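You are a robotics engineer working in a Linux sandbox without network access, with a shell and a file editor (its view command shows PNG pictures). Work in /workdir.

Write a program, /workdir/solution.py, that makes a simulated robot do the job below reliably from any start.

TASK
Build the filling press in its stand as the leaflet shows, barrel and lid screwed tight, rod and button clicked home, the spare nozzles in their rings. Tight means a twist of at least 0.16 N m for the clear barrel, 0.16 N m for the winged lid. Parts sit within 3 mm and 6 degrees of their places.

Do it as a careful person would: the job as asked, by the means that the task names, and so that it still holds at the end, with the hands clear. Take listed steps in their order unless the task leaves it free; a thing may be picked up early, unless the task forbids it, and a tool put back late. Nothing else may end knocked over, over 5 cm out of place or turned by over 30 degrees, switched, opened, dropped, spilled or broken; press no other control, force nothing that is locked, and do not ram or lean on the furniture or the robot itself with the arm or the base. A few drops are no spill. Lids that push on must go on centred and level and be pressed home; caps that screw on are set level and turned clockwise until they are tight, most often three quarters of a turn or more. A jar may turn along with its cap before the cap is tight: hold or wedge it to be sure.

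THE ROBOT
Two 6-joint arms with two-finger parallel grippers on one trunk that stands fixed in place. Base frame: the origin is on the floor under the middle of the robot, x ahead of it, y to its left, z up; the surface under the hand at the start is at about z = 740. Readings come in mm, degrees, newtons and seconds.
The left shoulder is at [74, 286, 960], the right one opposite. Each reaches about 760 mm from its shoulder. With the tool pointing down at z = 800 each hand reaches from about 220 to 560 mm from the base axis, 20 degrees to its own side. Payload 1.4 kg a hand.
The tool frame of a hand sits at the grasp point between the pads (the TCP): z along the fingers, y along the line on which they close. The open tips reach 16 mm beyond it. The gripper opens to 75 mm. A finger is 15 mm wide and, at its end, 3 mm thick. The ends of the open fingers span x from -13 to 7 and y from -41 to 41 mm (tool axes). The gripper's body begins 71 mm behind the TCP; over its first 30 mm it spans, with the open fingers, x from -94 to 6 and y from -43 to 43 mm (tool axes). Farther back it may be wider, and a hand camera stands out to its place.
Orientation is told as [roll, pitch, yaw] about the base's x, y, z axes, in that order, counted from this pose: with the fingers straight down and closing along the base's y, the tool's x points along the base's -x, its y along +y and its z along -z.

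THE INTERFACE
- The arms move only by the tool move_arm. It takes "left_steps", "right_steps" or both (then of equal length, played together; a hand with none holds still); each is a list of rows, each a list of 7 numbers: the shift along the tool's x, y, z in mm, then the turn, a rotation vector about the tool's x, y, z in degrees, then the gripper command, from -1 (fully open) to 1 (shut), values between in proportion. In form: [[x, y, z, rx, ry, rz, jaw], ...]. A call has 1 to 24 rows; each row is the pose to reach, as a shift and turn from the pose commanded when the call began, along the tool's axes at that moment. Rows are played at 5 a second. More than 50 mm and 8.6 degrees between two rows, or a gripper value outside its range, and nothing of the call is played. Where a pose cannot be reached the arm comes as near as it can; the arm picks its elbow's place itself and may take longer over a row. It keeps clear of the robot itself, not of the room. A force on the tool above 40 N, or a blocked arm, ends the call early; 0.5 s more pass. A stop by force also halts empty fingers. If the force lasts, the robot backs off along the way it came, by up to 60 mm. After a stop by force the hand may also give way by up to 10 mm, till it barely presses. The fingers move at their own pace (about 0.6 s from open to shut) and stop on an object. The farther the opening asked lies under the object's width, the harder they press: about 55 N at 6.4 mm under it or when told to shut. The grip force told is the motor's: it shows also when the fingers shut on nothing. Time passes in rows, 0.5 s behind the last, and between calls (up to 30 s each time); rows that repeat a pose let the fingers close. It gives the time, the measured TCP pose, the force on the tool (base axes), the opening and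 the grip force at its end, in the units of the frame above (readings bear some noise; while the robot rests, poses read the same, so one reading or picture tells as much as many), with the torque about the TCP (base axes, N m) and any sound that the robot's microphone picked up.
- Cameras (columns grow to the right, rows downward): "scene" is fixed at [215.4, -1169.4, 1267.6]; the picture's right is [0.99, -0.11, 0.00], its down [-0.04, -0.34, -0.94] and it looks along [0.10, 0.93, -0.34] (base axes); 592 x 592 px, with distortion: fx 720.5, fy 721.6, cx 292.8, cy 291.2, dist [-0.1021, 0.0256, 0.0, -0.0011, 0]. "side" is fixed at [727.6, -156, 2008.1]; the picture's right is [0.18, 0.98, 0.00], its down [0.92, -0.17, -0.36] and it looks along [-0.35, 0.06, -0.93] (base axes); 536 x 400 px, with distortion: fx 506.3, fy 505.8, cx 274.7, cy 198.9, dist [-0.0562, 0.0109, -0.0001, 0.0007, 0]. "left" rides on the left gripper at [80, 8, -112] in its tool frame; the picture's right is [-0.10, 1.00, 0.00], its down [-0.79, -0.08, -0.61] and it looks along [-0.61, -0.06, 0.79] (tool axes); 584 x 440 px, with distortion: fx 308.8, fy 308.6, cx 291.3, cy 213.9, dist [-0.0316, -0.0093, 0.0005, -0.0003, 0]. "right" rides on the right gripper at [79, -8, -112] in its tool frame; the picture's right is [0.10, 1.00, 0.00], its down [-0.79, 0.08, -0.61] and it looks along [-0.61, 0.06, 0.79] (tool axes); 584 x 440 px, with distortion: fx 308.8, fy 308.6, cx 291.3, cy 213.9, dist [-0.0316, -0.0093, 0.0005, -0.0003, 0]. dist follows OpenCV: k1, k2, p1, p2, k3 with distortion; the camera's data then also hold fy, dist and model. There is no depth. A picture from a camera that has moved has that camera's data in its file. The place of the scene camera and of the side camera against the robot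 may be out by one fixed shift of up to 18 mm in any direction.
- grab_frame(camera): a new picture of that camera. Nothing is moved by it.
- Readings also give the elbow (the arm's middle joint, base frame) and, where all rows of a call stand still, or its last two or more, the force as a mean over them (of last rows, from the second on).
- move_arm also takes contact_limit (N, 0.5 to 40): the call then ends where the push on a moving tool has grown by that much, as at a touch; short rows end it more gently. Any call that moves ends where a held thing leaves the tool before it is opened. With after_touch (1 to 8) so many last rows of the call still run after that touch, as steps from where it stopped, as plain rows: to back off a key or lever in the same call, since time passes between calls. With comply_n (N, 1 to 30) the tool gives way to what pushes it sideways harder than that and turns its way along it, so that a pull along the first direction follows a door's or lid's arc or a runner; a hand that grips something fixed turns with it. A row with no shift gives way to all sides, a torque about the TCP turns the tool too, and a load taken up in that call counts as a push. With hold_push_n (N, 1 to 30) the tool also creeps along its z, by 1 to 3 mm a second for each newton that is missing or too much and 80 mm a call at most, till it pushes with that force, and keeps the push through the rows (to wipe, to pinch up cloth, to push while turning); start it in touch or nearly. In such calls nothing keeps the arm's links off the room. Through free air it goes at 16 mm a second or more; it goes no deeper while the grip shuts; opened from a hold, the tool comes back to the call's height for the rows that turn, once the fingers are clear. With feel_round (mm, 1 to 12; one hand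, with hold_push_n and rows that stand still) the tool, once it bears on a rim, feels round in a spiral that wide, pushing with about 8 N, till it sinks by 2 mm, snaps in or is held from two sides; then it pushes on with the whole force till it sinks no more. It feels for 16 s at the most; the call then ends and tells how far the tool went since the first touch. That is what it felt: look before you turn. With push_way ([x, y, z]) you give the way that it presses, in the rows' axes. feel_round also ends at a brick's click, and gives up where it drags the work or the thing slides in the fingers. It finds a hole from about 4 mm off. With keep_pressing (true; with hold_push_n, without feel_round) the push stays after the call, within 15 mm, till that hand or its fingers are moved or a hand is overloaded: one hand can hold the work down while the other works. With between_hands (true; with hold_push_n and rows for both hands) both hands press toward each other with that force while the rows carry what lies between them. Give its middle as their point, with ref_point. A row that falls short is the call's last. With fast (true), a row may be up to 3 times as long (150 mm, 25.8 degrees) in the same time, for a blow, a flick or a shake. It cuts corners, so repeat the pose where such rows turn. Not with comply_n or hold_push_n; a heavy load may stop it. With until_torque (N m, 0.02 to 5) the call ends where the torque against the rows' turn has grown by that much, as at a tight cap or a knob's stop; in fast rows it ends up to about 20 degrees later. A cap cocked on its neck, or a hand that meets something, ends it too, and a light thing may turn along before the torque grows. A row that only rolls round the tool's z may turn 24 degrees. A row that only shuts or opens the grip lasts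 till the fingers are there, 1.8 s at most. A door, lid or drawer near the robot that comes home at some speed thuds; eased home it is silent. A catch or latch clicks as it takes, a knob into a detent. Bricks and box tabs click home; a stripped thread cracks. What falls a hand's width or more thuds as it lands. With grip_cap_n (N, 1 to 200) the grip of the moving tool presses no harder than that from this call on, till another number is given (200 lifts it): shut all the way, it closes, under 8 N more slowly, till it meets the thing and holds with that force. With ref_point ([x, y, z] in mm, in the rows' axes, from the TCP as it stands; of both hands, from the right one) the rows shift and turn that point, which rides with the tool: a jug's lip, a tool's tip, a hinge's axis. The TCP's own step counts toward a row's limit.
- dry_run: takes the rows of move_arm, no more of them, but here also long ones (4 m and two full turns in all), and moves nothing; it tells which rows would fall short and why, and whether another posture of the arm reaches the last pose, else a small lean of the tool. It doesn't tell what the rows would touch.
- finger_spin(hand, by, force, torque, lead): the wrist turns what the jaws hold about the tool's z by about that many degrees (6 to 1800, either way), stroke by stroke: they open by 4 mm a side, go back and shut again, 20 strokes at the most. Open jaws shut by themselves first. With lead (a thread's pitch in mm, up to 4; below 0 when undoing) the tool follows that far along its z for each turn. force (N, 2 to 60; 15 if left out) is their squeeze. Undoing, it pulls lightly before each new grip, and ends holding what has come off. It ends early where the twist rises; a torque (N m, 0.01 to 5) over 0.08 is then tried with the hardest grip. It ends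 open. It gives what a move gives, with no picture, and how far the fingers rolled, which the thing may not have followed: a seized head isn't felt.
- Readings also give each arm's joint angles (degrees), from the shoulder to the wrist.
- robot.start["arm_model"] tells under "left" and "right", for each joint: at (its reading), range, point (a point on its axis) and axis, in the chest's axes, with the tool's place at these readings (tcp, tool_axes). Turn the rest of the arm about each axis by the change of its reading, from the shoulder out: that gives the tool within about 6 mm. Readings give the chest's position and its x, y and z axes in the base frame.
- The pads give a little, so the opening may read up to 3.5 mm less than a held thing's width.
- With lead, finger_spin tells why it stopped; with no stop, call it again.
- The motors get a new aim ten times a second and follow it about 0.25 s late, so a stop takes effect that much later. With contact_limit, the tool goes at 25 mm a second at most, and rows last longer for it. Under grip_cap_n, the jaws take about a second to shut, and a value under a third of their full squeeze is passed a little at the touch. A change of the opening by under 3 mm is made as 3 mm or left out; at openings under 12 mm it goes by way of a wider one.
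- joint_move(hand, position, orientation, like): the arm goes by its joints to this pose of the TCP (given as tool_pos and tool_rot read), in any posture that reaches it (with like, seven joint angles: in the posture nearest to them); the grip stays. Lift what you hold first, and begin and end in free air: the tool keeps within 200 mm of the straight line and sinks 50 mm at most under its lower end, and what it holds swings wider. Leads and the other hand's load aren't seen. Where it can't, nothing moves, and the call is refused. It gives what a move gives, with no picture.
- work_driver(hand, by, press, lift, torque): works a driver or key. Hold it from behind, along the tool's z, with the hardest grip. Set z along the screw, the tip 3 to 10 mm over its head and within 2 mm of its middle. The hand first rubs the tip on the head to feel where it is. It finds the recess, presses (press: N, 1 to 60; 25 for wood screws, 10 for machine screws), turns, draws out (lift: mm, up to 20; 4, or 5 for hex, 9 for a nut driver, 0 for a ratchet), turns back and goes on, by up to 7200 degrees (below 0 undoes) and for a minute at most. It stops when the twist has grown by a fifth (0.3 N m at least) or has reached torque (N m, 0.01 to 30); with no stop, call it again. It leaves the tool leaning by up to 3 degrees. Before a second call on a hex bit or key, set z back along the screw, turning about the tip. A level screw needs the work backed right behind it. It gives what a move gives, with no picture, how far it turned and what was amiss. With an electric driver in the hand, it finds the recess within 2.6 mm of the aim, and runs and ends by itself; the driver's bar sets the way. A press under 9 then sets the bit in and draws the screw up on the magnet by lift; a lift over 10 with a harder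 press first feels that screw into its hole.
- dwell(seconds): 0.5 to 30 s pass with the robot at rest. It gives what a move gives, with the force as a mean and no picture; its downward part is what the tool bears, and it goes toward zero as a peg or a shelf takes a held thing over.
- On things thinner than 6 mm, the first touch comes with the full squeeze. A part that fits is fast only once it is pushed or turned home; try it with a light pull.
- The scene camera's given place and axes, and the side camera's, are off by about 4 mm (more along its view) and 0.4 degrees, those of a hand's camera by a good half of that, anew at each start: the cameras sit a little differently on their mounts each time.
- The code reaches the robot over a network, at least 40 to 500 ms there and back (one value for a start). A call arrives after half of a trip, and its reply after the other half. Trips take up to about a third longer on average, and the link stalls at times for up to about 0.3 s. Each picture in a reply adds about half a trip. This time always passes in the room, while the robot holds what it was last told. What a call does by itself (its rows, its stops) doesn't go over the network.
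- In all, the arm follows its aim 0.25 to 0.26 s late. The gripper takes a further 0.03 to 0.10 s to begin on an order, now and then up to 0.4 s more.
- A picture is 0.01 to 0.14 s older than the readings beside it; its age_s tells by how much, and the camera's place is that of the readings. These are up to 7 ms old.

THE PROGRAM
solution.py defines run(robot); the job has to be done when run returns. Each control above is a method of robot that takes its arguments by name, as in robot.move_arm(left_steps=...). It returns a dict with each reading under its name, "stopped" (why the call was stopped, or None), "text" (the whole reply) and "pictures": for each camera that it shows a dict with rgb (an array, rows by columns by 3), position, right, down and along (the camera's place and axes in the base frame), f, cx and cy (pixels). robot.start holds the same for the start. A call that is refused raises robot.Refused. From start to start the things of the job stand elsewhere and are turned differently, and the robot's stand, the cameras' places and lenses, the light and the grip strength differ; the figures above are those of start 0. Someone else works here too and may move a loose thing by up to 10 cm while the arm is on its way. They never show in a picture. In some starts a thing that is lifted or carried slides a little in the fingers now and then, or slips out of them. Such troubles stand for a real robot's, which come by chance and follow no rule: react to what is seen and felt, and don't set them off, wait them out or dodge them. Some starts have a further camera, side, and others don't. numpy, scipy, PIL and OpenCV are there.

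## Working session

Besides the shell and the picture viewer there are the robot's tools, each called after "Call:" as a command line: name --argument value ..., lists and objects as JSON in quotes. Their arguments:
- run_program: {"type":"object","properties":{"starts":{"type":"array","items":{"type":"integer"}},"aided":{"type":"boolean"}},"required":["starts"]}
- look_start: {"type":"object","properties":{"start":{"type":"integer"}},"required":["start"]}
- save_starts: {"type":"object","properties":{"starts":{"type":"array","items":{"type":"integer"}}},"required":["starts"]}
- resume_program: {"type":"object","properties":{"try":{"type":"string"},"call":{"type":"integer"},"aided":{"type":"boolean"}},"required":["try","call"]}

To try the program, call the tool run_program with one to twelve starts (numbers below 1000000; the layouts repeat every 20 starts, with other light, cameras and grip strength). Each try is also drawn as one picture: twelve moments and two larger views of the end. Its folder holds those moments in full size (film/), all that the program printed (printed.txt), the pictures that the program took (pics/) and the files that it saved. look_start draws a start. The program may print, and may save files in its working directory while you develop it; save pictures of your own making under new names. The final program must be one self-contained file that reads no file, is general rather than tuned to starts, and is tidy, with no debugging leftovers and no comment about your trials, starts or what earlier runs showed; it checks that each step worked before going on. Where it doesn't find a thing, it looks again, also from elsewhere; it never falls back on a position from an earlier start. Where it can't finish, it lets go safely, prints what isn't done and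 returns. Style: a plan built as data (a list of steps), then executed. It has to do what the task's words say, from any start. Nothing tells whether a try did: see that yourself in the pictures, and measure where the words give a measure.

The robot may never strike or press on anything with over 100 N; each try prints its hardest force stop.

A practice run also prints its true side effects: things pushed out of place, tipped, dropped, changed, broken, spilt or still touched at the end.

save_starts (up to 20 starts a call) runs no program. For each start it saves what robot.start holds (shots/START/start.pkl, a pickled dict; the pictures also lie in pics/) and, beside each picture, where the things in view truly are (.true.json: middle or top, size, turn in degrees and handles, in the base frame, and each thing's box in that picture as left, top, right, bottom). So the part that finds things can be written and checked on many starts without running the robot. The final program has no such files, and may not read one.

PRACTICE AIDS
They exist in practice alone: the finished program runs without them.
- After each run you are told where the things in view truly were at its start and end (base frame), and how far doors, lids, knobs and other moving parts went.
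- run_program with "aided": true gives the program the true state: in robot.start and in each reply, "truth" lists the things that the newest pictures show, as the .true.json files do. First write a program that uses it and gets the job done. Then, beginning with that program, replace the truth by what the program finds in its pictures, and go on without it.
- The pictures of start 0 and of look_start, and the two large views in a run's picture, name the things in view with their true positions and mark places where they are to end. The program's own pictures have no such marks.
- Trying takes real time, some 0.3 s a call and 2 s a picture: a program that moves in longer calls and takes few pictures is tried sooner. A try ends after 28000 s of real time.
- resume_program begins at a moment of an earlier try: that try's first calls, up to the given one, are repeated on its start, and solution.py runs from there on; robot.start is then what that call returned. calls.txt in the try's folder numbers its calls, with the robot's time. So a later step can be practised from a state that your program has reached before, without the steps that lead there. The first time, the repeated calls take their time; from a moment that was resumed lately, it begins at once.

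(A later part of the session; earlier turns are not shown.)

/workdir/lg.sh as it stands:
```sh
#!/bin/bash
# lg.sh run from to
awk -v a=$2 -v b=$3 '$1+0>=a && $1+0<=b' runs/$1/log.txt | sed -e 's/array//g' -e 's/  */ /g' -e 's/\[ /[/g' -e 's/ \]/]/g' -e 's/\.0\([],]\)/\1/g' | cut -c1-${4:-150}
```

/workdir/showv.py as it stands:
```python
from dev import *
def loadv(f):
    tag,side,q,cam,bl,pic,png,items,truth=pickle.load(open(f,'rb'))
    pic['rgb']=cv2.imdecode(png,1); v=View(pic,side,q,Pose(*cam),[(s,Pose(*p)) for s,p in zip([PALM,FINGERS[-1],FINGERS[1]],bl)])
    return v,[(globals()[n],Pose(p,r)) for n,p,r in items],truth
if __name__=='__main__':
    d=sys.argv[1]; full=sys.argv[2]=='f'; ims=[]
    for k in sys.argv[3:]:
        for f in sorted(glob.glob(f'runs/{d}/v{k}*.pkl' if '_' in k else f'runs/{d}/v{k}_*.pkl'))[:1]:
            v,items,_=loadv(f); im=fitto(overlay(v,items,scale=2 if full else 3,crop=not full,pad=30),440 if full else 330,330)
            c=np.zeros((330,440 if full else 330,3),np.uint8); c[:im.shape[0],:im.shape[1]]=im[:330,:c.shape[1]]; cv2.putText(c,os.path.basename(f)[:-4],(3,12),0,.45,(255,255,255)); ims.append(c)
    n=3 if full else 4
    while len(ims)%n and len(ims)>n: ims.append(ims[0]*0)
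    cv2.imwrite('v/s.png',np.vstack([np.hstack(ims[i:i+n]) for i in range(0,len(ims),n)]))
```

```bash
cd /workdir && cat src/g_space.py
```

```text
# ---------------------------------------------------------------- keeping clear, and choosing grasps

GRIP_POINT = np.array([1.0, 0, 10])  # where a held part's axis passes between the pads
FINGERTIP, FINGER_ENDS = np.array([1.0, 0, 15]), np.array([(-5.0, 0, 15), (7, 0, 15)])
FINGER_BALLS = np.array([(x, r, z, r) for z, r, xs in ((13.5, 1.8, (-3.5, 1, 5.5)), (5, 2.6, (-8, -2, 4.5)), (-8, 4, (-17, -7, 3)),
                                                       (-22, 6.5, (-26, -12, 1)), (-38, 10, (-35, -18, -2)), (-55, 13, (-45, -24, -4)))
                         for x in xs])
BODY_BALLS = np.array([(x, y, -84, 23) for x in (-76, -44, -12) for y in (-28, 0, 28)] + [(-88, y, -76, 12) for y in (-38, 0, 38)] +
                      [(-44, 0, -120, 45), (-44, 0, -166, 48), (20, 0, -115, 18), (50, 0, -115, 18), (80, 0, -112, 28)])
TRUNK = [box((-300, 168), (-600, 600), (0, 872)),
         *[prism([(arm_base(side) + turn_z(a)[:, 0] * 72)[:2] for a in range(15, 360, 30)], 0, 1000) for side in SIDES]]
OTHER_ARM = {side: box((0, 420), (-s * 330, -s * 700), (960, 1400)) for side, s in SIDES.items()}
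TILTS = (-75, -60, -45, -30, -15, 0, 8, 15, 22, 30, 37, 45, 52, 60, 70, 90)
REGRASP_EFFORT = 2.0
DRAG = 80.0
JOINT_RESERVE, JOINT_SPARE = np.array([8, 8, 2, 1.5, 9, 3]), np.array([8, 8, 36, 10, 12, 8])


def stack(poses):
    return Pose([p.pos for p in poses], [p.rot for p in poses])


def column(points):
    """The room that the points take up, down to below the table."""
    return Hull(np.r_[points, points * [1, 1, 0]])


def hand_balls(opening, load=None):
    """Rows of centre and radius, in the tool's frame, that cover the hand and what it holds."""
    balls = [BODY_BALLS, *[(FINGER_BALLS + [0, opening / 2, 0, 0]) * [1, s, 1, 1] for s in (-1, 1)]]
    if load:
        corners, middle = load.thing.shape.corners, load.thing.shape.centre[2]
        points = np.concatenate([corners + (middle - corners[:, 2:]) * Z * k for k in (0, 0.35, 0.7)])
        balls.append(np.c_[load.pose(points), np.zeros(len(points))])
    return np.concatenate(balls)


def clearance(tools, balls, obstacles, fingertips_low=False, floor=TABLE):
    """For each of a stack of tool poses, the least distance from the obstacles and the floor."""
    points = tools.pos[:, None] + balls[:, :3] @ tools.rot.transpose(0, 2, 1)
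    gaps = points[..., 2] - floor + fingertips_low * np.select([balls[:, 2] > -10, balls[:, 0] < -60], [30, -5])
    low, high = points.min((0, 1)) - 70, points.max((0, 1)) + 70
    for hull in obstacles:
        if (hull.corners.max(0) > low).all() and (hull.corners.min(0) < high).all():
            gaps = np.minimum(gaps, hull.distance(points))
    return (gaps - balls[:, 3]).min(1)


def reach_effort(arm, tools, spare):
    """How awkward each of a stack of tool poses is for the joints; infinite out of reach."""
    q = inverse(arm.side, tools) - arm.calibration.joint_error(arm.side, np.array([0, 35, 70, 50, 90, 0.0]))
    margins = joint_margins(q)
    effort = 3 * np.exp(-np.maximum(margins, 0) / 6).sum(-1) + ((q[..., 4] - 90) / 50) ** 2 + (q[..., 5] / 120) ** 2
    effort += 8 * spare * (np.clip(1 - (margins - JOINT_RESERVE) / JOINT_SPARE, 0, 1) ** 2).sum(-1)
    return np.where((margins > JOINT_RESERVE).all(-1), effort, np.inf)


def pose_effort(arm, tools, rise, balls, obstacles, spare, least_gap):
    """The same with the way up from each pose, and with how near the hand comes to the obstacles."""
    effort = np.maximum(reach_effort(arm, tools, spare), reach_effort(arm, tools.shifted(Z * rise), spare))
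    within = np.isfinite(effort)
    if within.any():
        tools = Pose(tools.pos[within], tools.rot[within])
        gap, from_trunk = clearance(tools, balls, obstacles, fingertips_low=True), clearance(tools, balls, TRUNK, floor=0)
        effort[within] += np.where(gap > least_gap, 5 * np.exp(-gap.clip(least_gap) / 5) + 4 * np.exp(-abs(from_trunk) / 12), np.inf)
    return effort


def route(arm, goal, obstacles):
    """Joint angles to pass through on a clear way to the goal, over the things and if need be nearer to the shoulder."""
    balls = hand_balls(arm.width, arm.load)

    def gaps(qs):
        return clearance(stack([arm.calibration.tool(arm.side, q) for q in qs]), balls, obstacles)

    def retreats(q):
        tool = arm.calibration.tool(arm.side, q)
        inward = unit((arm_base(arm.side) - tool.pos) * [1, 1, 0])
        options = [arm.reading_for(tool.shifted(Z * up + inward * back)) for up in (40, 80, 130, 180) for back in (0, 0.5 * up, -0.4 * up)]
        options += [q - [0, angle, 0, 0, 0, 0] for angle in (6, 12, 20, 30)]
        return [q, *np.clip(options, JOINT_MIN + 3, JOINT_MAX - 3)]

    def clear(first, last, *least):
        way = [first, *arm.between(first, last, 15)]
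        return (gaps(way) > np.linspace(*least, len(way))).all()

    for wanted in (25.0, 10.0, 5.0):
        ends = []
        for q, gap in zip((arm.q, goal), gaps([arm.q, goal])):
            least = min(gap - 3, wanted)
            ends.append([via for via in retreats(q) if gaps([via])[0] > wanted and clear(q, via, least, least)])
        pairs = sorted(itertools.product(*ends), key=lambda p: length(p[0] - arm.q) + length(p[1] - p[0]) + length(goal - p[1]))
        for first, last in pairs:
            if clear(first, last, wanted - 3, wanted - 3):
                return [first, last, goal]
    raise NoWay(f"the {arm.side} arm finds no clear way")


def grasp_pose(hold, spin, tilt):
    """The tool's pose on a part."""
    axes = tool_axes(spin, tilt)
    below = -((FINGER_ENDS - GRIP_POINT) @ axes[2]).min()
    return Pose(Z * hold.fingertips, turn_x(180 * hold.from_below)) * Pose(Z * below - axes @ GRIP_POINT, axes)


@functools.cache
def grasp_poses(hold, spins):
    return stack([grasp_pose(hold, spin, tilt) for tilt in TILTS for spin in spins])


def upright(pose):
    return pose.axis[2] > 0.9


def end_for_end(shape, pose):
    return pose * Pose(Z * shape.high[2], turn_y(180))


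def resting(shape, yaw, lean, point=np.zeros(3)):
    """The pose in which the shape touches the table, its middle over the point and its axis leaning toward the yaw."""
    rot = turn_z(yaw) @ turn_y(lean)
    return Pose([*(point - rot @ shape.centre)[:2], TABLE - (shape.corners @ rot[2]).min()], rot)


def settled(thing, pose):
    """The nearest pose in which the thing rests on the table."""
    lean = min(thing.leans, key=lambda lean: abs(angle_between(pose.axis, Z) - lean))
    yaw = bearing(pose.axis) if lean % 180 else pose.yaw + lean
    return resting(thing.shape, yaw, lean, pose(thing.shape.centre))


@dataclass
class Load:
    thing: Thing
    hold: Hold
    pose: Pose     # in the tool's frame
    gripped: Pose  # the same as the fingers took it, or after it last slid


@dataclass
class Site:
    """Where a part is taken from or brought to."""
    pose: Pose
    rise: float = 50.0    # how far the hand comes and goes straight up
    touching: tuple = ()  # things that the fingers may come close to
    play: float = 20.0    # how much wider than the part the fingers open
    lean_effort: float = 0.5
    turn_step: int = 360  # the part may come there turned by any multiple of this
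    swing: tuple = (0,)   # the clockwise turns that the hand must be able to give it there
    askew_effort: float = 0.0  # for any turn but a half or a whole one

    def opening(self, hold):
        return min(hold.width + min(self.play, hold.play), OPEN)

    @property
    def turns(self):
        return np.arange(0, 360, self.turn_step)

    def weigh(self, efforts):
        """For each of the turns, which run along the last axis: the greatest effort within the swing about it."""
        steps = range(min(self.swing) // self.turn_step, max(self.swing) // self.turn_step + 1)
        return np.max([np.roll(efforts, k, -1) for k in steps], 0) + self.askew_effort * (self.turns % 180 > 0)


@dataclass
class Grasp:
    arm: Arm
    hold: Hold
    pose: Pose  # of the tool, in the part's frame
    site: Site

    @property
    def tool(self):
        return self.site.pose * self.pose

    @property
    def rise(self):
        return max(self.site.rise, self.hold.rise)

    @property
    def opening(self):
        return self.site.opening(self.hold)


def placings(load, site):
    """The tool poses that have the load at the site."""
    turns = site.turns if upright(site.pose) else [-bearing(load.pose.rot[1, [1, 0]] * [1, -1]) + half for half in (0, 180)]
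    return [site.pose * Pose(rot=turn_z(turn)) * load.pose.inverse for turn in turns]


def nearest_placing(arm, site):
    return min(placings(arm.load, site), key=lambda tool: length(tool.step_to(arm.tool)[3:]))


class Space:
    """What stands on the table, and how the hands get at it."""

    def __init__(self, things, arms):
        self.things, self.arms, self.rooms = things, arms, {}
        self.leaflets, self.known_table = [], None
        self.failures = []  # the grasps that did not work
        self.beyond = box((0, 1000), (-1000, 1000), (0, TABLE + 120))

    def note_table(self):
        """The table is known wherever a thing of the kit has stood. To the left of that, other people's things may stand."""
        points = [t.pose(t.shape.corners) for t in self.things.values() if t.pose]
        if self.known_table:
            points.append(self.known_table.corners[self.known_table.hull.vertices])
        self.known_table = column(np.concatenate(points))
        self.beyond = box((0, 1000), (self.known_table.corners[:, 1].max() + 45, 1000), (0, TABLE + 110))

    def room(self, thing):
        if self.rooms.get(thing, [None])[0] is not thing.pose:
            self.rooms[thing] = thing.pose, [column(thing.pose(solid.corners)) for solid in thing.shape.solids]
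        return self.rooms[thing][1]

    def obstacles(self, arm=None, without=()):
        hulls = [*TRUNK, self.beyond, *self.leaflets]
        hulls += [hull for thing in self.things.values() if thing.pose and thing not in without for hull in self.room(thing)]
        return hulls + [OTHER_ARM[arm.side]] if arm else hulls

    def efforts(self, arm, thing, hold, tools, site, spare=True):
        """How awkward each of a stack of tool poses at the site is; spare leaves room for what a closer look may change."""
        balls, obstacles = hand_balls(site.opening(hold)), self.obstacles(arm, (thing, *site.touching))
        effort = pose_effort(arm, tools, max(site.rise, hold.rise), balls, obstacles, spare, -1.5 if hold.loose else 2.0 * spare)
        lean = np.degrees(np.arccos(np.clip(-tools.rot[:, 2, 2], -1, 1)))
        blind = bool(site.touching) & (tools.rot[:, 2, 0] > 0.2)  # leaning this way, the load hides its hole from the camera
        failed = sum((np.linalg.norm(tools.pos - grasp.tool.pos, axis=1) < 40) & ((tools.rot * grasp.tool.rot).sum((1, 2)) > 2.75)
                     for grasp in self.failures if grasp.arm is arm)
        return effort + site.lean_effort * (lean / 30) ** 2 + hold.effort + 4 * blind + 3 * failed

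    def grasps(self, thing, site):
        """For each arm, hold and tilt: the least effort of such a grasp at the site, and that grasp."""
        efforts, grasps = [], []
        for arm, hold in itertools.product(self.arms.values(), thing.holds):
            spins = hold.spins if abs(site.pose.axis[2]) > 0.9 else (0, 180)
            turned, index = np.unique(np.add.outer(spins, site.turns).ravel() % 360, return_inverse=True)
            effort = self.efforts(arm, thing, hold, site.pose * grasp_poses(hold, tuple(turned)), site).reshape(len(TILTS), -1)
            effort = site.weigh(effort[:, index.reshape(len(spins), -1)]).min(2)
            poses = grasp_poses(hold, spins)
            efforts += list(effort.min(1) + (0 if spins[0] in hold.spins else np.inf))
            grasps += [Grasp(arm, hold, Pose(poses.pos[k], poses.rot[k]), site)
                       for k in effort.argmin(1) + np.arange(len(TILTS)) * len(spins)]
        return np.array(efforts), grasps

    def free_spots(self, thing):
        """Points where the table is known to be there and bare, with room for the thing."""
        points = grid(400, 25) + [450, 0, TABLE]
        points = points[self.known_table.distance(points - Z * 50) < -10]
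        gaps = np.min([hull.distance(points - Z * 50) for hull in self.obstacles(without=[thing])], 0)
        spots = []
        for k in np.argsort(-gaps)[:(gaps > thing.shape.high[0] + 18).sum()]:
            if all(length(points[k] - spot) > 55 for spot, _ in spots):
                spots.append((points[k], gaps[k]))
        return spots

    def waysides(self, thing):
        """Sites where the thing can be put down for a new grasp, upright or lying."""
        sites = []
        for k, (spot, gap) in enumerate(self.free_spots(thing)):
            if thing.stands_well:
                sites.append(Site(resting(thing.shape, 37 * k, 0, spot), turn_step=thing.period or 15))
            if thing.lies_well and gap > thing.shape.radius + 10:
                sites += [Site(resting(thing.shape, 37 * k + yaw, thing.lying_lean, spot)) for yaw in (0, 120, 240)]
        return sites

    def next_carry(self, thing, goal):
        """The grasp and the destination of the first carry on the easiest way to the goal, if there is a way."""
        ends = [thing.pose] if thing.top_known else [thing.pose, end_for_end(thing.shape, thing.pose)]
        takes = [self.grasps(thing, Site(pose)) for pose in ends]
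        take = np.array([efforts for efforts, _ in takes])
        sites, leave = [goal], self.grasps(thing, goal)[0][None]
        onward = leave
        if (take + leave).min() > leave.min() + REGRASP_EFFORT:
            sites += self.waysides(thing)
            leave = np.array([self.grasps(thing, site)[0] for site in sites])
            for _ in range(2):
                remaining = (leave + onward.min(0)).min(1) + REGRASP_EFFORT
                onward = leave + np.r_[0, remaining[1:]][:, None]
        total = take + onward.min(0)
        if np.isinf(total.min()):
            return None, None
        end, kind = np.unravel_index(total.argmin(), total.shape)
        return takes[end][1][kind], sites[onward[:, kind].argmin()]

    def placing(self, arm, site):
        """The best tool pose that has the arm's load at the site, and its effort."""
        tools = placings(arm.load, site)
        efforts = site.weigh(self.efforts(arm, arm.load.thing, arm.load.hold, stack(tools), site, spare=False))
        return tools[efforts.argmin()], efforts.min()

    def best_stroke(self, thing, site, turn, firm):
        """The grasp in which a seated part can best be given a clockwise turn; firm asks for its first hold."""
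        spins, best = tuple(range(0, 360, 15)), (0, None)
        steps = int(np.sign(turn)) * np.arange(min(int(abs(turn) / 15) + 2, 14))
        for arm, hold in itertools.product(self.arms.values(), thing.holds):
            efforts = self.efforts(arm, thing, hold, site.pose * grasp_poses(hold, spins), site).reshape(len(TILTS), -1)
            for (tilt, effort), spin in itertools.product(zip(TILTS, efforts), hold.spins):
                ahead = effort[(spin // 15 - steps) % len(spins)]
                ahead = ahead[np.cumprod(np.isfinite(ahead)) > 0]
                merit = (1 / (6 + ahead[1:] + 100 * firm * hold.effort)).sum() * (1 if arm.parked else 1.3) / (10 + ahead[:1].sum())
                if merit > best[0] and tilt >= 0 and not hold.from_below:
                    best = merit, Grasp(arm, hold, grasp_pose(hold, spin, tilt), site)
        return best[1]

    # ------------------------------------------------------------ parts that no proper grasp suits

    def loose_grasps(self, thing):
        """Pinches in any heading, the easiest first; a part that cannot be taken lying is pinched so that the hand can tip it up."""
        corners, options = thing.pose(thing.shape.corners), []
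        narrowest = min((corners @ turn_z(heading)[:, 0] for heading in range(0, 180, 2)), key=np.ptp)  # the way it turns in a pinch
        middle = sum(corners[abs(narrowest - end) < 2].mean(0) for end in (narrowest.min(), narrowest.max())) / 2
        for arm, heading, bank in itertools.product(self.arms.values(), range(0, 360, 15), (0, -10, 10, -20, 20)):
            way = turn_z(heading)[:, 1]
            across = (corners - middle) @ way
            hold = Hold(round(np.ptp(across)), round(max(middle[2] - TABLE - 10, 4)), play=14, loose=True)
            if hold.width < OPEN - 10:
                raised = TABLE + abs(np.radians(bank)) * (hold.width + hold.play) / 2
                foot = Pose([*(middle + way * (across.max() + across.min()) / 2)[:2], raised], turn_z(heading) @ turn_x(bank))
                tools = foot * grasp_poses(hold, (0,))
                efforts = self.efforts(arm, thing, hold, tools, Site(foot, lean_effort=0.1)) + (hold.width + abs(bank)) / 3
                if not thing.lies_well:
                    efforts += [min(angle_between(rotation(way * (tilt - end)) @ thing.pose.axis, Z) for end in range(-55, 56, 22)) / 3
                                for tilt in TILTS]
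                options += [(effort, Grasp(arm, hold, thing.pose.inverse * Pose(pos, rot), Site(thing.pose)))
                            for effort, pos, rot in zip(efforts, tools.pos, tools.rot) if np.isfinite(effort)]
        return [grasp for _, grasp in sorted(options, key=lambda option: option[0])]

    def letting_down(self, arm):
        """The tool pose, if any, that has the load just over a free spot: upright, or lying so that it can be taken properly."""
        thing, held = arm.load.thing, arm.load.pose
        axes = np.array([tool_axes(heading, tilt) for tilt in range(-75, 76, 5) for heading in range(0, 360, 30)])
        amiss = abs(np.degrees(np.arccos(np.clip(axes[:, 2] @ held.axis, -1, 1))) - (thing.lying_lean if thing.lies_well else 0))
        headings = [round(bearing(axis) / 30) % 12 for axis in axes @ held.axis]
        feet = np.c_[(axes @ held(thing.shape.centre))[:, :2], (axes[:, 2] @ held(thing.shape.corners).T).min(1)]
        best = np.inf, None
        for spot, gap in self.free_spots(thing)[:8]:
            after = amiss / 3
            if thing.lies_well:
                sites = [Site(resting(thing.shape, yaw, thing.lying_lean, spot)) for yaw in range(0, 360, 30)]
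                after = amiss / 12 + np.array([min(self.grasps(thing, site)[0].min(), 15) for site in sites])[headings]
            for drop in (2, 10, 18):
                tools = Pose(spot + Z * drop - feet, axes)
                efforts = self.efforts(arm, thing, arm.load.hold, tools, Site(Pose(spot), lean_effort=0.3), spare=False)
                efforts += after + drop / 4 + 200 / gap
                if efforts.min() < best[0]:
                    best = efforts.min(), Pose(tools.pos[efforts.argmin()], axes[efforts.argmin()])
        return best[1]

    def best_drag(self, thing):
        """The arm, the pose in which its shut fingertips rest on the part, and the shift that draws it to a better place."""
        corners, middle = thing.pose(thing.shape.corners), thing.pose(thing.shape.centre)
        others, best = self.obstacles(without=[thing]), (np.inf, None)
        axes = np.array([tool_axes(heading, tilt) @ turn_z(roll) for heading in range(0, 360, 10)
                         for tilt in range(0, 66, 5) for roll in (-90, 0, 90)])
        for arm, heading in itertools.product(self.arms.values(), range(0, 360, 20)):
            way = turn_z(heading)[:, 0]
            gaps = [min(hull.distance(corners + way * far).min() for hull in others) for far in np.linspace(0, DRAG, 6)]
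            end = middle + way * DRAG
            if min(gaps) < min(gaps[0], 8) - 1 or self.known_table.distance(end * [1, 1, 0] + Z * (TABLE - 50)) > 0:
                continue
            point = np.r_[(middle + way * 0.6 * thing.shape.high[1])[:2], corners[:, 2].max()]
            tools = Pose(point - axes @ FINGERTIP, axes)
            efforts = np.maximum(*(self.efforts(arm, thing, Hold(0, 0, play=0), tools.shifted(way * far), Site(thing.pose, 35))
                                   for far in (0, DRAG)))
            efforts += abs(length((end - arm_base(arm.side))[:2]) - 400) / 5 - min(gaps[-1], 50) / 5
            if efforts.min() < best[0]:
                best = efforts.min(), (arm, Pose(tools.pos[efforts.argmin()], axes[efforts.argmin()]), way * DRAG)
        return best[1]
```

```bash
cd /workdir && grep -n "=====" runs/072_start164/log.txt | tr '\n' ';'; echo; A=$(grep "===== set_in ring" runs/072_start164/log.txt | head -1 | cut -d' ' -f1); ./lg.sh 072_start164 $A $((A+60)) 200 | head -24; echo ...; A=$(grep "===== try_thread" runs/072_start164/log.txt | head -1 | cut -d' ' -f1); ./lg.sh 072_start164 $A 1100 220 | head -60
```

```text
13:75 ===== set_in green nozzle;24:104 ===== set_in pink nozzle;35:134 ===== set_in ring;62:237 ===== set_in yellow nozzle;73:262 ===== screw_tight barrel;160:523 ===== try_thread lid;181:574 ===== set_in piston;
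134 measure stand 0.83 404 [-0.35 0.94 -0.18 -0.06 0.14 0.06] 0.83
134 check pink nozzle 0.9 114 [0.22 -0.44 0.11 0.47 -0.34 -0.08]
134 truth ([662, -23, 779], [760, 798], -61, 0)
134 ===== set_in ring
134 drag ring right [727.39 -95.49 765.61] 45 [-61.28 -51.42 0.]
139 measure ring 0.98 378 [6.21 1.12 -0.98 -0. 0.12 -0.42] 0.98
142 dragged [3.17 1.28 0.5] [-66.66 -45.59 -11.05] ([768, -90, 747], [740, 755], 1, 0)
163 locate ring 6
163 find ring [0.74 0.34 0.31] [0.74 0. -0.04] (([727.53, -113.4 , 765.]), 90) ([746, -120, 765], [727, 803], -50, 90) lift -0
163 take ring right tilt -37 15 False [733.16 -108.44 765.] None
167 measure ring 0.78 418 [6.61 1.84 -1.56 0.03 0.09 -0.16] 0.78
170 grip [0.12 -0.63 -0.45] [-0.31 -1.54 -3.92] 56.2
173 let down [494.02 -46.57 760.59] 35 lean 4
174 >> stopped in row 2 (right hand): the force on the tool passed its limit at 40 N (the readings are from after the stop); the commanded pose is now the measured one
174 TROUBLE the right arm did not get there: stopped in row 2 (right hand): the force on the tool passed its limit at 40 N (the readings are from after the stop); the commanded pose is now the measure
178 let down [494.02 -46.57 760.59] 35 lean 4
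...
523 measure stand 0.84 309 [0.45 1.17 -1.21 -0.23 0.01 0.66] 0.84
523 check barrel 0.84 261 [-0.29 -0.07 0. -0.56 0.65 0.47]
523 truth ([670, 78, 837], [787, 887], 134, 0)
523 ===== try_thread lid
523 take lid left tilt 52 16.5 False [527.09 72.24 740.] to goal
527 measure lid 0.88 285 [0.89 -1.97 -1.56 -0.08 0.21 0.2] 0.88
530 grip [0.13 -0.2 -0.04] [0.52 -0.38 1.31] 19.8
533 in hand 0.86 292 [-0.89 0.48 -0.31 -0.03 0.44 0.22]
537 in hand 0.87 291 [-0.7 0.49 -0.53 0.11 0.55 0.46]
541 glance 0 120
541 measure stand 0.9 727 [-1.33 -0.1 -0.17 -0.08 0.09 -0.77] 0.9
541 refined 0.69 193 [-0.51 1.44 -1.55]
549 over at [2. 8.6 13.9] lean [-0.5 0.] yaw 63.0 F [0.1 0. 0.5]
550 touch at [3.1 12. 10.8] lean [0.6 -0.2] yaw 62.8 F [1.1 -0.5 -1.6]
555 over at [0.2 -0.6 15.] lean [-0.2 -0.] yaw 62.9 F [-0.3 -0. 0.6]
556 touch at [0.6 2.8 10.7] lean [0.8 -0.3] yaw 63.0 F [0.8 -0.4 -1.6]
557 rocked at [1.2 2.3 10.8] lean [0.3 -0.4] yaw 62.8 F [-0.2 -0.1 -2.9]
558 rocked at [2. 1. 6.6] lean [0.1 -0.5] yaw 62.8 F [-0.9 0.3 -2.4]
559 down at [2.2 0.6 6.2] lean [0. -0.5] yaw 62.9 F [-0.2 -0.1 -3.]
561 shaken down at [2.4 2.8 6.8] lean [0.4 -0.4] yaw 63.2 F [-0.5 0.1 -4.9]
561 thread takes True ([670, 78, 837], [787, 887], 134, 0)
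570 in hand 0.76 291 [-0.57 0.47 -0.64 -0.35 0.68 -0.02]
572 put down [0.11 -0.46 -0.37 -0.11 -0.01 -0.03]
574 truth ([515, -76, 780], [768, 793], -71, 1)
574 ===== set_in piston
574 take piston left tilt 45 14 False [564.05 172.42 740.] to goal
578 measure piston 0.94 267 [1.39 1.06 -1.26 -0.14 0.1 0.01] 0.94
586 grip [-0.42 -0.27 0.92] [-1.65 -0.27 -0.82] 1.0
586 TROUBLE the fingers missed the piston
610 locate piston 6
610 find piston [0.91 0.84 0.65] (([695.93, 36.17, 751.35]), 0) ([527, 192, 751], [740, 763], -24, 0) lift -1
610 TROUBLE the piston lies where no hand can get at it
615 TROUBLE the piston lies where no hand can get at it
620 TROUBLE the piston lies where no hand can get at it
625 TROUBLE the piston lies where no hand can get at it
625 Traceback (most recent call last):
```

```bash
cd /workdir && A=$(grep "===== screw_tight barrel" runs/072_start184/log.txt | head -1 | cut -d' ' -f1); ./lg.sh 072_start184 $A 1100 220 | head -70
```

```text
265 measure stand 0.81 721 [0.55 0.75 -1.19 -0.29 0.21 0.27] 0.81
265 check yellow nozzle 0.9 104 [-0.18 0.68 0.39 0.01 -0.2 0.12]
265 truth ([671, 78, 782], [763, 801], 41, 0)
265 ===== screw_tight barrel
265 take barrel right tilt -75 70 False [587.93 -177.94 760.55] ('relay', ([441.93, 27.23, 760.55]), np.False_)
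270 measure barrel 0.6 326 [-1.71 -25.99 0.2 0. 0.06 -3.48] 0.39
270 take barrel right tilt -75 70 False [586.22 -203.93 760.55] ('relay', ([441.93, 27.23, 760.55]), np.False_)
274 measure barrel 0.84 372 [0.38 2.7 0.96 -0. -0.02 3.13] 0.84
279 grip [-0.39 0.07 -0.61] [-0.28 -0.22 -0.31] 40.0
282 in hand 0.75 353 [1.15 0.62 -0.68 0. 0.54 0.05]
286 in hand 0.87 358 [1.13 0.99 0.81 -0.01 1.07 -0.18]
288 put down [-1.89 -1.4 1.37 -0.42 0.3 -0.05]
290 take barrel left tilt 52 70 False [440.04 25.71 760.55] to goal
296 measure barrel 0.52 372 [-1.87 2.36 1.03 -0.08 0.12 0.18] 0.52
315 locate barrel 6
315 find barrel [0.71 0.51 0.51] (([392.6 , 6.46, 760.55]), 90) ([410, 2, 761], [732, 789], -58, 90) lift 2
315 take barrel left tilt 52 70 False [434.07 34.38 760.55] to goal
321 measure barrel 0.62 372 [4.31 -4.31 2.24 -0.2 0.3 -0.48] 0.5
327 grip [-0.73 -0.17 -0.28] [-1.32 0.71 -0.62] 40.0
330 wider 0.62 0.62 [-7.43 1.58 5.25 0.04 -4.18 -0.1]
330 in hand 0.62 333 [-0.91 0.82 -0.96 -0.07 -0.93 0.34]
335 slid? 0.75 0.64 [1. 0.27 -6.93 0.13 -0.45 -0.15]
335 in hand 0.75 313 [4.83 0.57 5.05 -0.06 -0.38 0.31]
335 measure stand 0.73 239 [-2.27 4.18 0.13 -0.31 0.06 0.46] 0.73
342 over at [0.6 -0.2 17.] lean [-0.2 0.1] yaw -0.0 F [0. 0.1 0.6]
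343 touch at [0.1 -4.7 3.2] lean [-0.8 0.2] yaw -0.1 F [1.1 -0.1 -1.3]
344 down at [0.8 -1.8 3.1] lean [0.5 -0.2] yaw 0.1 F [-0.7 0.1 -2.5]
345 turned 45 left 675 [0.29] ([667, 38, 765], [740, 790], -95, 0) ([668, 75, 875], [824, 926], 125, 3)
348 stroke left 52 70
356 glance 0 80
356 moved? 0.41 446 0.41 457
356 measure stand 0.56 754 [0.07 -3.8 -0.35 -0.05 0.02 -0.38] 0.56
356 refined 0.2 241 [-1.03 2.66 -1.7]
363 grip [1.12 0.44 2.72] [0.11 -0.82 1.06] 0.0
363 TROUBLE the fingers missed the barrel
371 stroke left 52 70
379 glance 0 80
379 measure stand 0.63 874 [0.54 0.8 -0.46 -0.08 0. 0.11] 0.63
379 refined 0.23 253 [-0.11 1.68 0.24]
385 grip [-0.45 -0.84 -0.66] [-0.55 -1.62 -0.45] 0.0
385 TROUBLE the fingers missed the barrel
393 stroke left 52 70
401 glance 0 80
401 measure stand 0.61 847 [0.28 0.19 -0.31 -0.04 -0.01 0.05] 0.61
401 refined 0.13 252 [0.01 0.06 0.06]
409 grip [-0.41 0.19 -0.13] [-1.34 -1.07 -2.08] 0.0
409 TROUBLE the fingers missed the barrel
417 stroke left 52 70
425 glance 0 80
425 moved? 0.43 456 0.42 466
425 measure stand 0.62 902 [-0.02 -0.57 -0.43 -0.04 0.03 0.] 0.62
425 refined 0.17 258 [-0.27 1.15 -0.3]
430 grip [-0.33 -0.4 -0.45] [-0.47 -2.28 -0.2] 0.4
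430 TROUBLE the fingers missed the barrel
430 Traceback (most recent call last):
```

```bash
cd /workdir && ls runs/072_start184/v{296,321,330,335,356,379}*; python3 showv.py 072_start184 f 296 321 330 335_hand 335_measure 356_measure; cp v/s.png v/a.png; grep -n "SEATS = " -B22 -A22 src/j_job.py | head -70
```

```text
runs/072_start184/v296_measure_barrel.pkl
runs/072_start184/v321_measure_barrel.pkl
runs/072_start184/v330_hand_.pkl
runs/072_start184/v335_hand_.pkl
runs/072_start184/v335_measure_stand.pkl
runs/072_start184/v356_measure_stand.pkl
runs/072_start184/v356_moved?_.pkl
runs/072_start184/v356_refined_.pkl
runs/072_start184/v379_measure_stand.pkl
runs/072_start184/v379_refined_.pkl
1-# ---------------------------------------------------------------- the job
2-
3-@dataclass
4-class Seat:
5-    """A part's place in the stand's frame, and heights counted from that place."""
6-    x: float
7-    z: float
8-    above: float         # where the part is brought to first
9-    rims: tuple          # where it may catch on its way down
10-    rests: float         # where it comes to rest, or is let go if it drops
11-    drops: bool = False  # whether it falls the rest of the way
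12-    cap: bool = False    # whether it goes over what is there, not into it
13-    turn: float = 0.0    # how far it is turned from its place as it is put on
14-    ahead: float = 0.0   # how much farther from the hand's camera the hole lies than it seems to
15-    trial: bool = False  # whether it only goes on to try the thread; it first feels how high the rim is
16-
17-
18-THREAD, MM_PER_DEGREE = 6.0, 3 / 360
19:SEATS = {"green nozzle": Seat(RING_XS["green nozzle"], 20, above=38, rims=(), rests=1, drops=True),
20-         "pink nozzle": Seat(RING_XS["pink nozzle"], 20, above=38, rims=(), rests=1, drops=True),
21-         "ring": Seat(POCKET_X, 44, above=32, rims=(6,), rests=0),
22-         "yellow nozzle": Seat(POCKET_X, 23, above=50, rims=(), rests=17, drops=True),
23-         "barrel": Seat(POCKET_X, 47, above=38, rims=(12,), rests=THREAD),
24-         "piston": Seat(POCKET_X, 61, above=106, rims=(86,), rests=77, drops=True),
25-         "rod": Seat(POCKET_X, 72.7, above=86, rims=(11,), rests=1.5, ahead=3),
26-         "lid": Seat(POCKET_X, 136, above=56, rims=(33, 23, 11), rests=THREAD, cap=True, turn=3),
27-         "button": Seat(POCKET_X, 171, above=30, rims=(9.5,), rests=1.5, cap=True)}
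28-LID_TRIAL = replace(SEATS["lid"], above=42, rims=(11,), trial=True)
29-
30-PLAN = [("set_in", "green nozzle"),
31-        ("set_in", "pink nozzle"),
32-        ("set_in", "ring"),
33-        ("set_in", "yellow nozzle"),
34-        ("screw_tight", "barrel"),
35-        ("try_thread", "lid"),
36-        ("set_in", "piston"),
37-        ("click_home", "rod"),
38-        ("screw_tight", "lid"),
39-        ("click_home", "button")]
40-TURNING_OVER = [("turn_over", "barrel"), ("screw_tight", "barrel"), ("try_thread", "lid")]
41-
```

View /workdir/v/a.png

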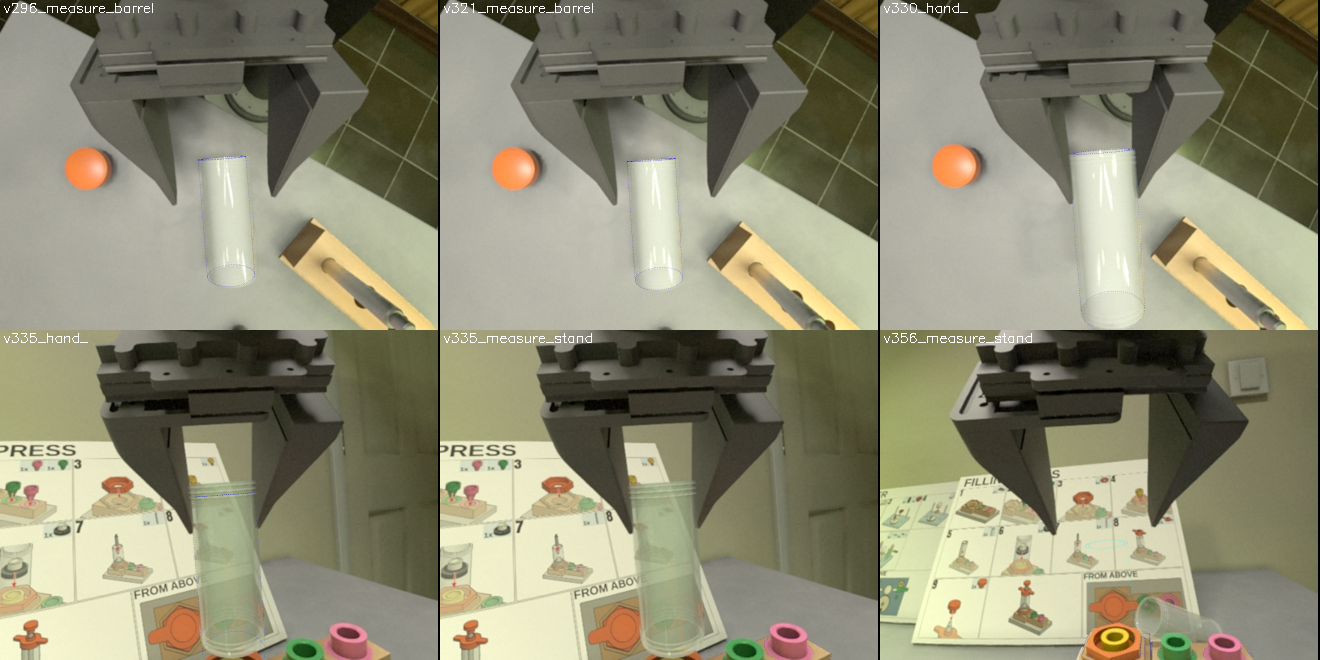

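```bash
cd /workdir && cat surv.py | head -40; cat src/h_find.py; ls runs/072_start164/s[0-9]*.pkl
```

```text
from dev import *
import json,time
NAMES={'press stand':'stand','drying block':'block','nozzle ring':'ring','clear barrel':'barrel','plunger rod':'rod','winged lid':'lid','thumb button':'button','piston':'piston','green nozzle':'green nozzle','pink nozzle':'pink nozzle','yellow nozzle':'yellow nozzle'}
def rawsurvey(d):
    if os.path.exists(d+'/log.pkl'):
        start,log=pickle.load(open(d+'/log.pkl','rb')); T={}
        for r in [start]+[g for *_,g in log]:
            for t in r.get('truth',[]): T[NAMES.get(t['name'],t['name'])]=t
        R=[(s,inverse(s,read_pose(o,s)),g['pictures'][s]) for s,aim,o1,o,g in log]
    else: R,start,T=pickle.load(open(d+'/survey.pkl','rb'))
    if not T:
        for f in glob.glob(f"shots/{int(d.split('start')[1])%20}/pics/*.true.json"):
            j=json.load(open(f)); j=j.get('things',j) if isinstance(j,dict) else j
            for t in j: T[NAMES.get(t['name'],t['name'])]=t
    cal=Calibration(start)
    return cal,[View(p,s,q,cal.camera(s,q)[0],gripper_shapes(cal.tool(s,q),75)) for s,q,p in R],T
def loadsurvey(d):
    cal,V,T=rawsurvey(d); f=d+'/cal2.pkl'
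    if os.path.exists(f):
        cal.values,cal.information,cams,pts=pickle.load(open(f,'rb')); cal.prior=cal.values
        for v,c in zip(V,cams): v.move_to(Pose(*c))
    else:
        pts=cal.adjust_to_pictures(V); pickle.dump((cal.values,cal.information,[(v.camera.pos,v.camera.rot) for v in V],pts),open(f,'wb'))
    return cal,V,T,pts
def tmid(t): return np.array(t['centre'],float)+(turn_z(t['yaw'])@[10,0,0] if 'stand' in t['name'] else 0)
DIRS=[f'runs/012_start{k}' for k in range(10)]+['runs/015_start0','runs/020_start1','runs/020_start5']
def lying(shape,lean):
    p=Pose(rot=turn_y(lean)); pts=p(np.concatenate([s.corners for s in shape.solids])); c=p(shape.centre)
    return p.shifted([-c[0],-c[1],TABLE-pts[:,2].min()])
def yaws(p,period,step): return [p.turned_about(Z*0,turn_z(a)) for a in np.arange(0,period,step)]
def unpack(p):
    side,q,cam,bl,pic,png=p; pic=dict(pic,rgb=cv2.imdecode(png,1))
    return View(pic,side,q,Pose(*cam),[(s,Pose(*p)) for s,p in zip([PALM,FINGERS[-1],FINGERS[1]],bl)])
def loads(run,call):
    V,start,T=pickle.load(open(f'runs/{run}/s{call}.pkl','rb')); return [unpack(v) for v in V],start,T
def crop(v,point,r=45,size=300):
    c=v.project(point); k=r*v.focal[0]/length(v.camera.pos-point)
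    im=cv2.getRectSubPix(v.rgb,(int(2*k),int(2*k)),tuple(c.tolist()))[...,::-1]
    return cv2.rotate(cv2.resize((255*(im/255.)**.7).astype(np.uint8),(size,size),interpolation=cv2.INTER_CUBIC),cv2.ROTATE_180)
# ---------------------------------------------------------------- finding things on the table

COLOUR_LEEWAY = 0.11


class EdgeMap:
    """The edges of several views, laid on level planes over the table. A level edge shows sharply on the plane at its height."""
    CORNER, CELL, CELLS = np.array([140.0, -440.0, TABLE]), 2.0, (360, 480)
    LOWEST, LAYER, LAYERS = -18.0, 3.0, 45
    COARSE = 8

    def __init__(self, views):
        rows, columns = (np.arange(n // self.COARSE) * self.COARSE + (self.COARSE - 1) / 2 for n in self.CELLS)
        plane = self.CORNER + self.CELL * (rows[:, None, None] * X + columns[:, None] * Y)
        images = [self.level_edges(view) for view in views]
        self.spectra = np.zeros((self.LAYERS, *self.CELLS), np.complex64)
        for k in range(self.LAYERS):
            total = np.zeros((*self.CELLS, 3), np.float32)
            for view, image in zip(views, images):
                nearness = np.clip((620 - np.linalg.norm(plane - view.camera.pos, axis=2)) / 200, 0, 1)
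                coarse = np.dstack([view.project(plane + Z * (self.LOWEST + k * self.LAYER)), nearness]).astype(np.float32)
                fine = cv2.resize(coarse, self.CELLS[::-1])
                total += cv2.remap(image, np.ascontiguousarray(fine[..., :2]), None, cv2.INTER_LINEAR) * fine[..., 2:]
            self.spectra[k] = fft2((total[..., 0] + 1j * total[..., 1]) / (total[..., 2] + 0.5))

    @staticmethod
    def level_edges(view):
        """For each pixel the twofold heading that its edge would have if it were level, and whether the pixel counts."""
        lines = cv2.GaussianBlur(view.lines, (0, 0), 0.8)
        strength, angle = np.hypot(lines[..., 0], lines[..., 1]), np.arctan2(lines[..., 1], lines[..., 0]) / 2
        x, y = np.meshgrid(*((np.arange(n) - c) / f for n, c, f in zip(view.size, view.middle, view.focal)))
        normals = np.dstack([np.cos(angle), np.sin(angle), -x * np.cos(angle) - y * np.sin(angle)]) @ view.camera.rot.T
        heading = 2 * np.arctan2(normals[..., 1], normals[..., 0])
        image = np.dstack([strength * np.cos(heading), strength * np.sin(heading), np.ones_like(x)])
        return (image * view.uncovered()[..., None]).astype(np.float32)

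    def scores(self, shape, pose, lifts):
        """How well the shape's upper edges fit when it is moved to each cell, and lifted by each number of layers."""
        edges = shape.visible_edges(pose, Z * 5000)
        points, ways = pose(edges[:, :3]), edges[:, 3:] @ pose.rot.T
        level = abs(ways[:, 2]) < 0.6
        points, marks = points[level], -np.exp(2j * np.arctan2(ways[level, 1], ways[level, 0])) / level.sum()
        layers = np.round((points[:, 2] - TABLE - self.LOWEST) / self.LAYER).astype(int)
        cells = np.round(points[:, :2] / self.CELL).astype(int)
        total = np.zeros((len(lifts), *self.CELLS), np.complex64)
        for layer in np.unique(layers[layers + max(lifts) < self.LAYERS]):
            pattern = np.zeros(self.CELLS, np.complex64)
            np.add.at(pattern, tuple(cells[layers == layer].T), marks[layers == layer])
            total += self.spectra[layer + np.array(lifts)] * fft2(pattern).conj()
        return ifft2(total).real

    def candidates(self, shape, poses, count, lifts):
        """The best places for a shape that rests in one of the poses, which are given over the origin."""
        best, which = np.full(self.CELLS, -1, np.float32), np.zeros(self.CELLS, int)
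        for k, pose in enumerate(poses):
            for j, scores in enumerate(self.scores(shape, pose, lifts)):
                which[scores > best] = k * len(lifts) + j
                best = np.maximum(best, scores)
        peaks = np.argwhere(best == cv2.dilate(best, np.ones((11, 11))))
        found = []
        for cell in peaks[np.argsort(-best[tuple(peaks.T)])[:count]]:
            k, j = divmod(which[tuple(cell)], len(lifts))
            found.append(poses[k].shifted([*(self.CORNER[:2] + cell * self.CELL), lifts[j] * self.LAYER]))
        return found


def rest_poses(thing, lean):
    period = 360 if lean % 180 else thing.period
    count = max(1, round(period * thing.shape.radius / 280))
    return [resting(thing.shape, yaw, lean) for yaw in np.arange(count) * period / count]


def best_views(point, views, count=10):
    """The nearest of the views in which the hand leaves the point in sight."""
    def shown(view):
        return view.shows(view.project(point), 10) and not any(
            shape.hides(pose.inverse(point[None]), pose.inverse(view.camera.pos))[0] for shape, pose in view.blockers)
    return sorted(filter(shown, views), key=lambda view: length(view.camera.pos - point))[:count]


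def colour_shares(tones):
    return (tones + 1) / (tones + 1).sum(-1, keepdims=True)


def has_colour(thing, pose, views, blockers=()):
    if not thing.colour:
        return True
    seen = []
    for view in views:
        edges = shown_edges(thing.shape, pose, view, blockers)
        if len(edges) >= 8:
            mask = np.zeros(view.rgb.shape[:2], np.uint8)
            cv2.fillConvexPoly(mask, cv2.convexHull(view.project(pose(edges[:, :3])).astype(np.int32)), 1)
            seen.append(np.median(colour_shares(view.tone[mask > 0]), 0))
    return bool(seen) and length(np.median(seen, 0) - thing.colour) < COLOUR_LEEWAY


def coloured_spots(colour, views):
    """Points just over the table that the views agree to show in this colour, the clearest first."""
    rows, columns = (np.arange(0, n * EdgeMap.CELL, 4) for n in EdgeMap.CELLS)
    points = EdgeMap.CORNER + rows[:, None, None] * X + columns[:, None] * Y + Z * 10
    votes, count = np.zeros((2, *points.shape[:2]))
    for view in views:
        pixels = view.project(points)
        shown = view.shows(pixels) & (view.sample(view.uncovered(), pixels) > 0)
        votes += shown & (np.linalg.norm(colour_shares(view.sample(view.tone, pixels)) - colour, axis=2) < COLOUR_LEEWAY)
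        count += shown
    near, around = (cv2.GaussianBlur(votes / (count + 1), (0, 0), cells) for cells in (2.5, 10))
    merit = near - around
    peaks = (merit == cv2.dilate(merit, np.ones((9, 9)))) & (merit > 0.1)
    return points[peaks][np.argsort(-merit[peaks])]


def best_rest_pose(thing, lean, point, views):
    """The pose with this lean, resting near the point, whose edges line up best with those of the views."""
    poses = [pose.shifted(point * [1, 1, 0]) for pose in rest_poses(thing, lean)]
    shifts, near = grid(14, 2), best_views(point, views, 4)
    scores = np.array([sum((shift_scores(thing.shape, pose, view, shifts, most=80) for view in near), 0 * shifts[:, 0]) for pose in poses])
    best, shift = np.unravel_index(scores.argmax(), scores.shape)
    return poses[best].shifted(shifts[shift])


def lone_streak(pose, views):
    """How much more the views show lines along a lying rod than beside it and beyond its ends."""
    way, side = pose.axis, np.cross(Z, pose.axis)
    body, width = np.arange(-40, 41, 4), np.arange(-6, 7, 1.5)
    patches = [(body, width), *[(body, s * np.arange(16, 23, 3)) for s in (-1, 1)], *[(s * np.arange(66, 90, 4), width) for s in (-1, 1)]]
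    streaks = []
    for along, across in patches:
        points, values = pose(ROD.centre) + along[:, None, None] * way + across[:, None] * side, []
        for view in best_views(pose(ROD.centre), views, 8):
            pixels = view.project(points)
            (dx, dy), lines = np.moveaxis(unit(view.project(points + way) - pixels), 2, 0), view.sample(view.lines, pixels)
            shown = view.shows(pixels) & (view.sample(view.uncovered(), pixels) > 0)
            if shown.any():
                values.append((lines[..., 0] * (dy * dy - dx * dx) - lines[..., 1] * 2 * dx * dy)[shown].mean())
        streaks.append(np.median(values) if values else 0.3)
    return streaks[0] - max(streaks[1:])


def table_brightness(point, radius, views):
    """How bright the plane of the table mostly is round the point."""
    values = []
    for view in views:
        pixels = view.project(grid(radius, radius / 5) + [*point[:2], TABLE])
        columns, rows = pixels[view.shows(pixels)].astype(int).T
        values += list(view.tone[rows, columns].mean(1)[view.uncovered()[rows, columns] > 0])
    return np.median(values) if values else np.nan


def leaning_sheets(points):
    """The room behind each leaflet that the points show."""
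    high, sheets = points[points[:, 2] > TABLE + 60], []
    groups = connected_components(distance_matrix(high, high) < 70)[1] if len(high) else []
    for group in np.nonzero(np.bincount(groups) >= 20)[0]:
        x, y, z = high[groups == group].T
        rows, weight = np.c_[np.ones(len(x)), y, z], np.ones(len(x))
        for _ in range(6):
            plane = np.linalg.lstsq(rows * weight[:, None], x * weight, rcond=None)[0]
            weight = 1 / np.hypot(1, (rows @ plane - x) / 3)
        sheets.append(Hull([(plane @ [1, side, height] + depth, side, height) for depth in (-5, 250)
                            for side in (y.min() - 30, y.max() + 30) for height in (TABLE - 60, z.max() + 40)]))
    return sheets


runs/072_start164/s163.pkl
runs/072_start164/s206.pkl
runs/072_start164/s610.pkl
runs/072_start164/s75.pkl
```

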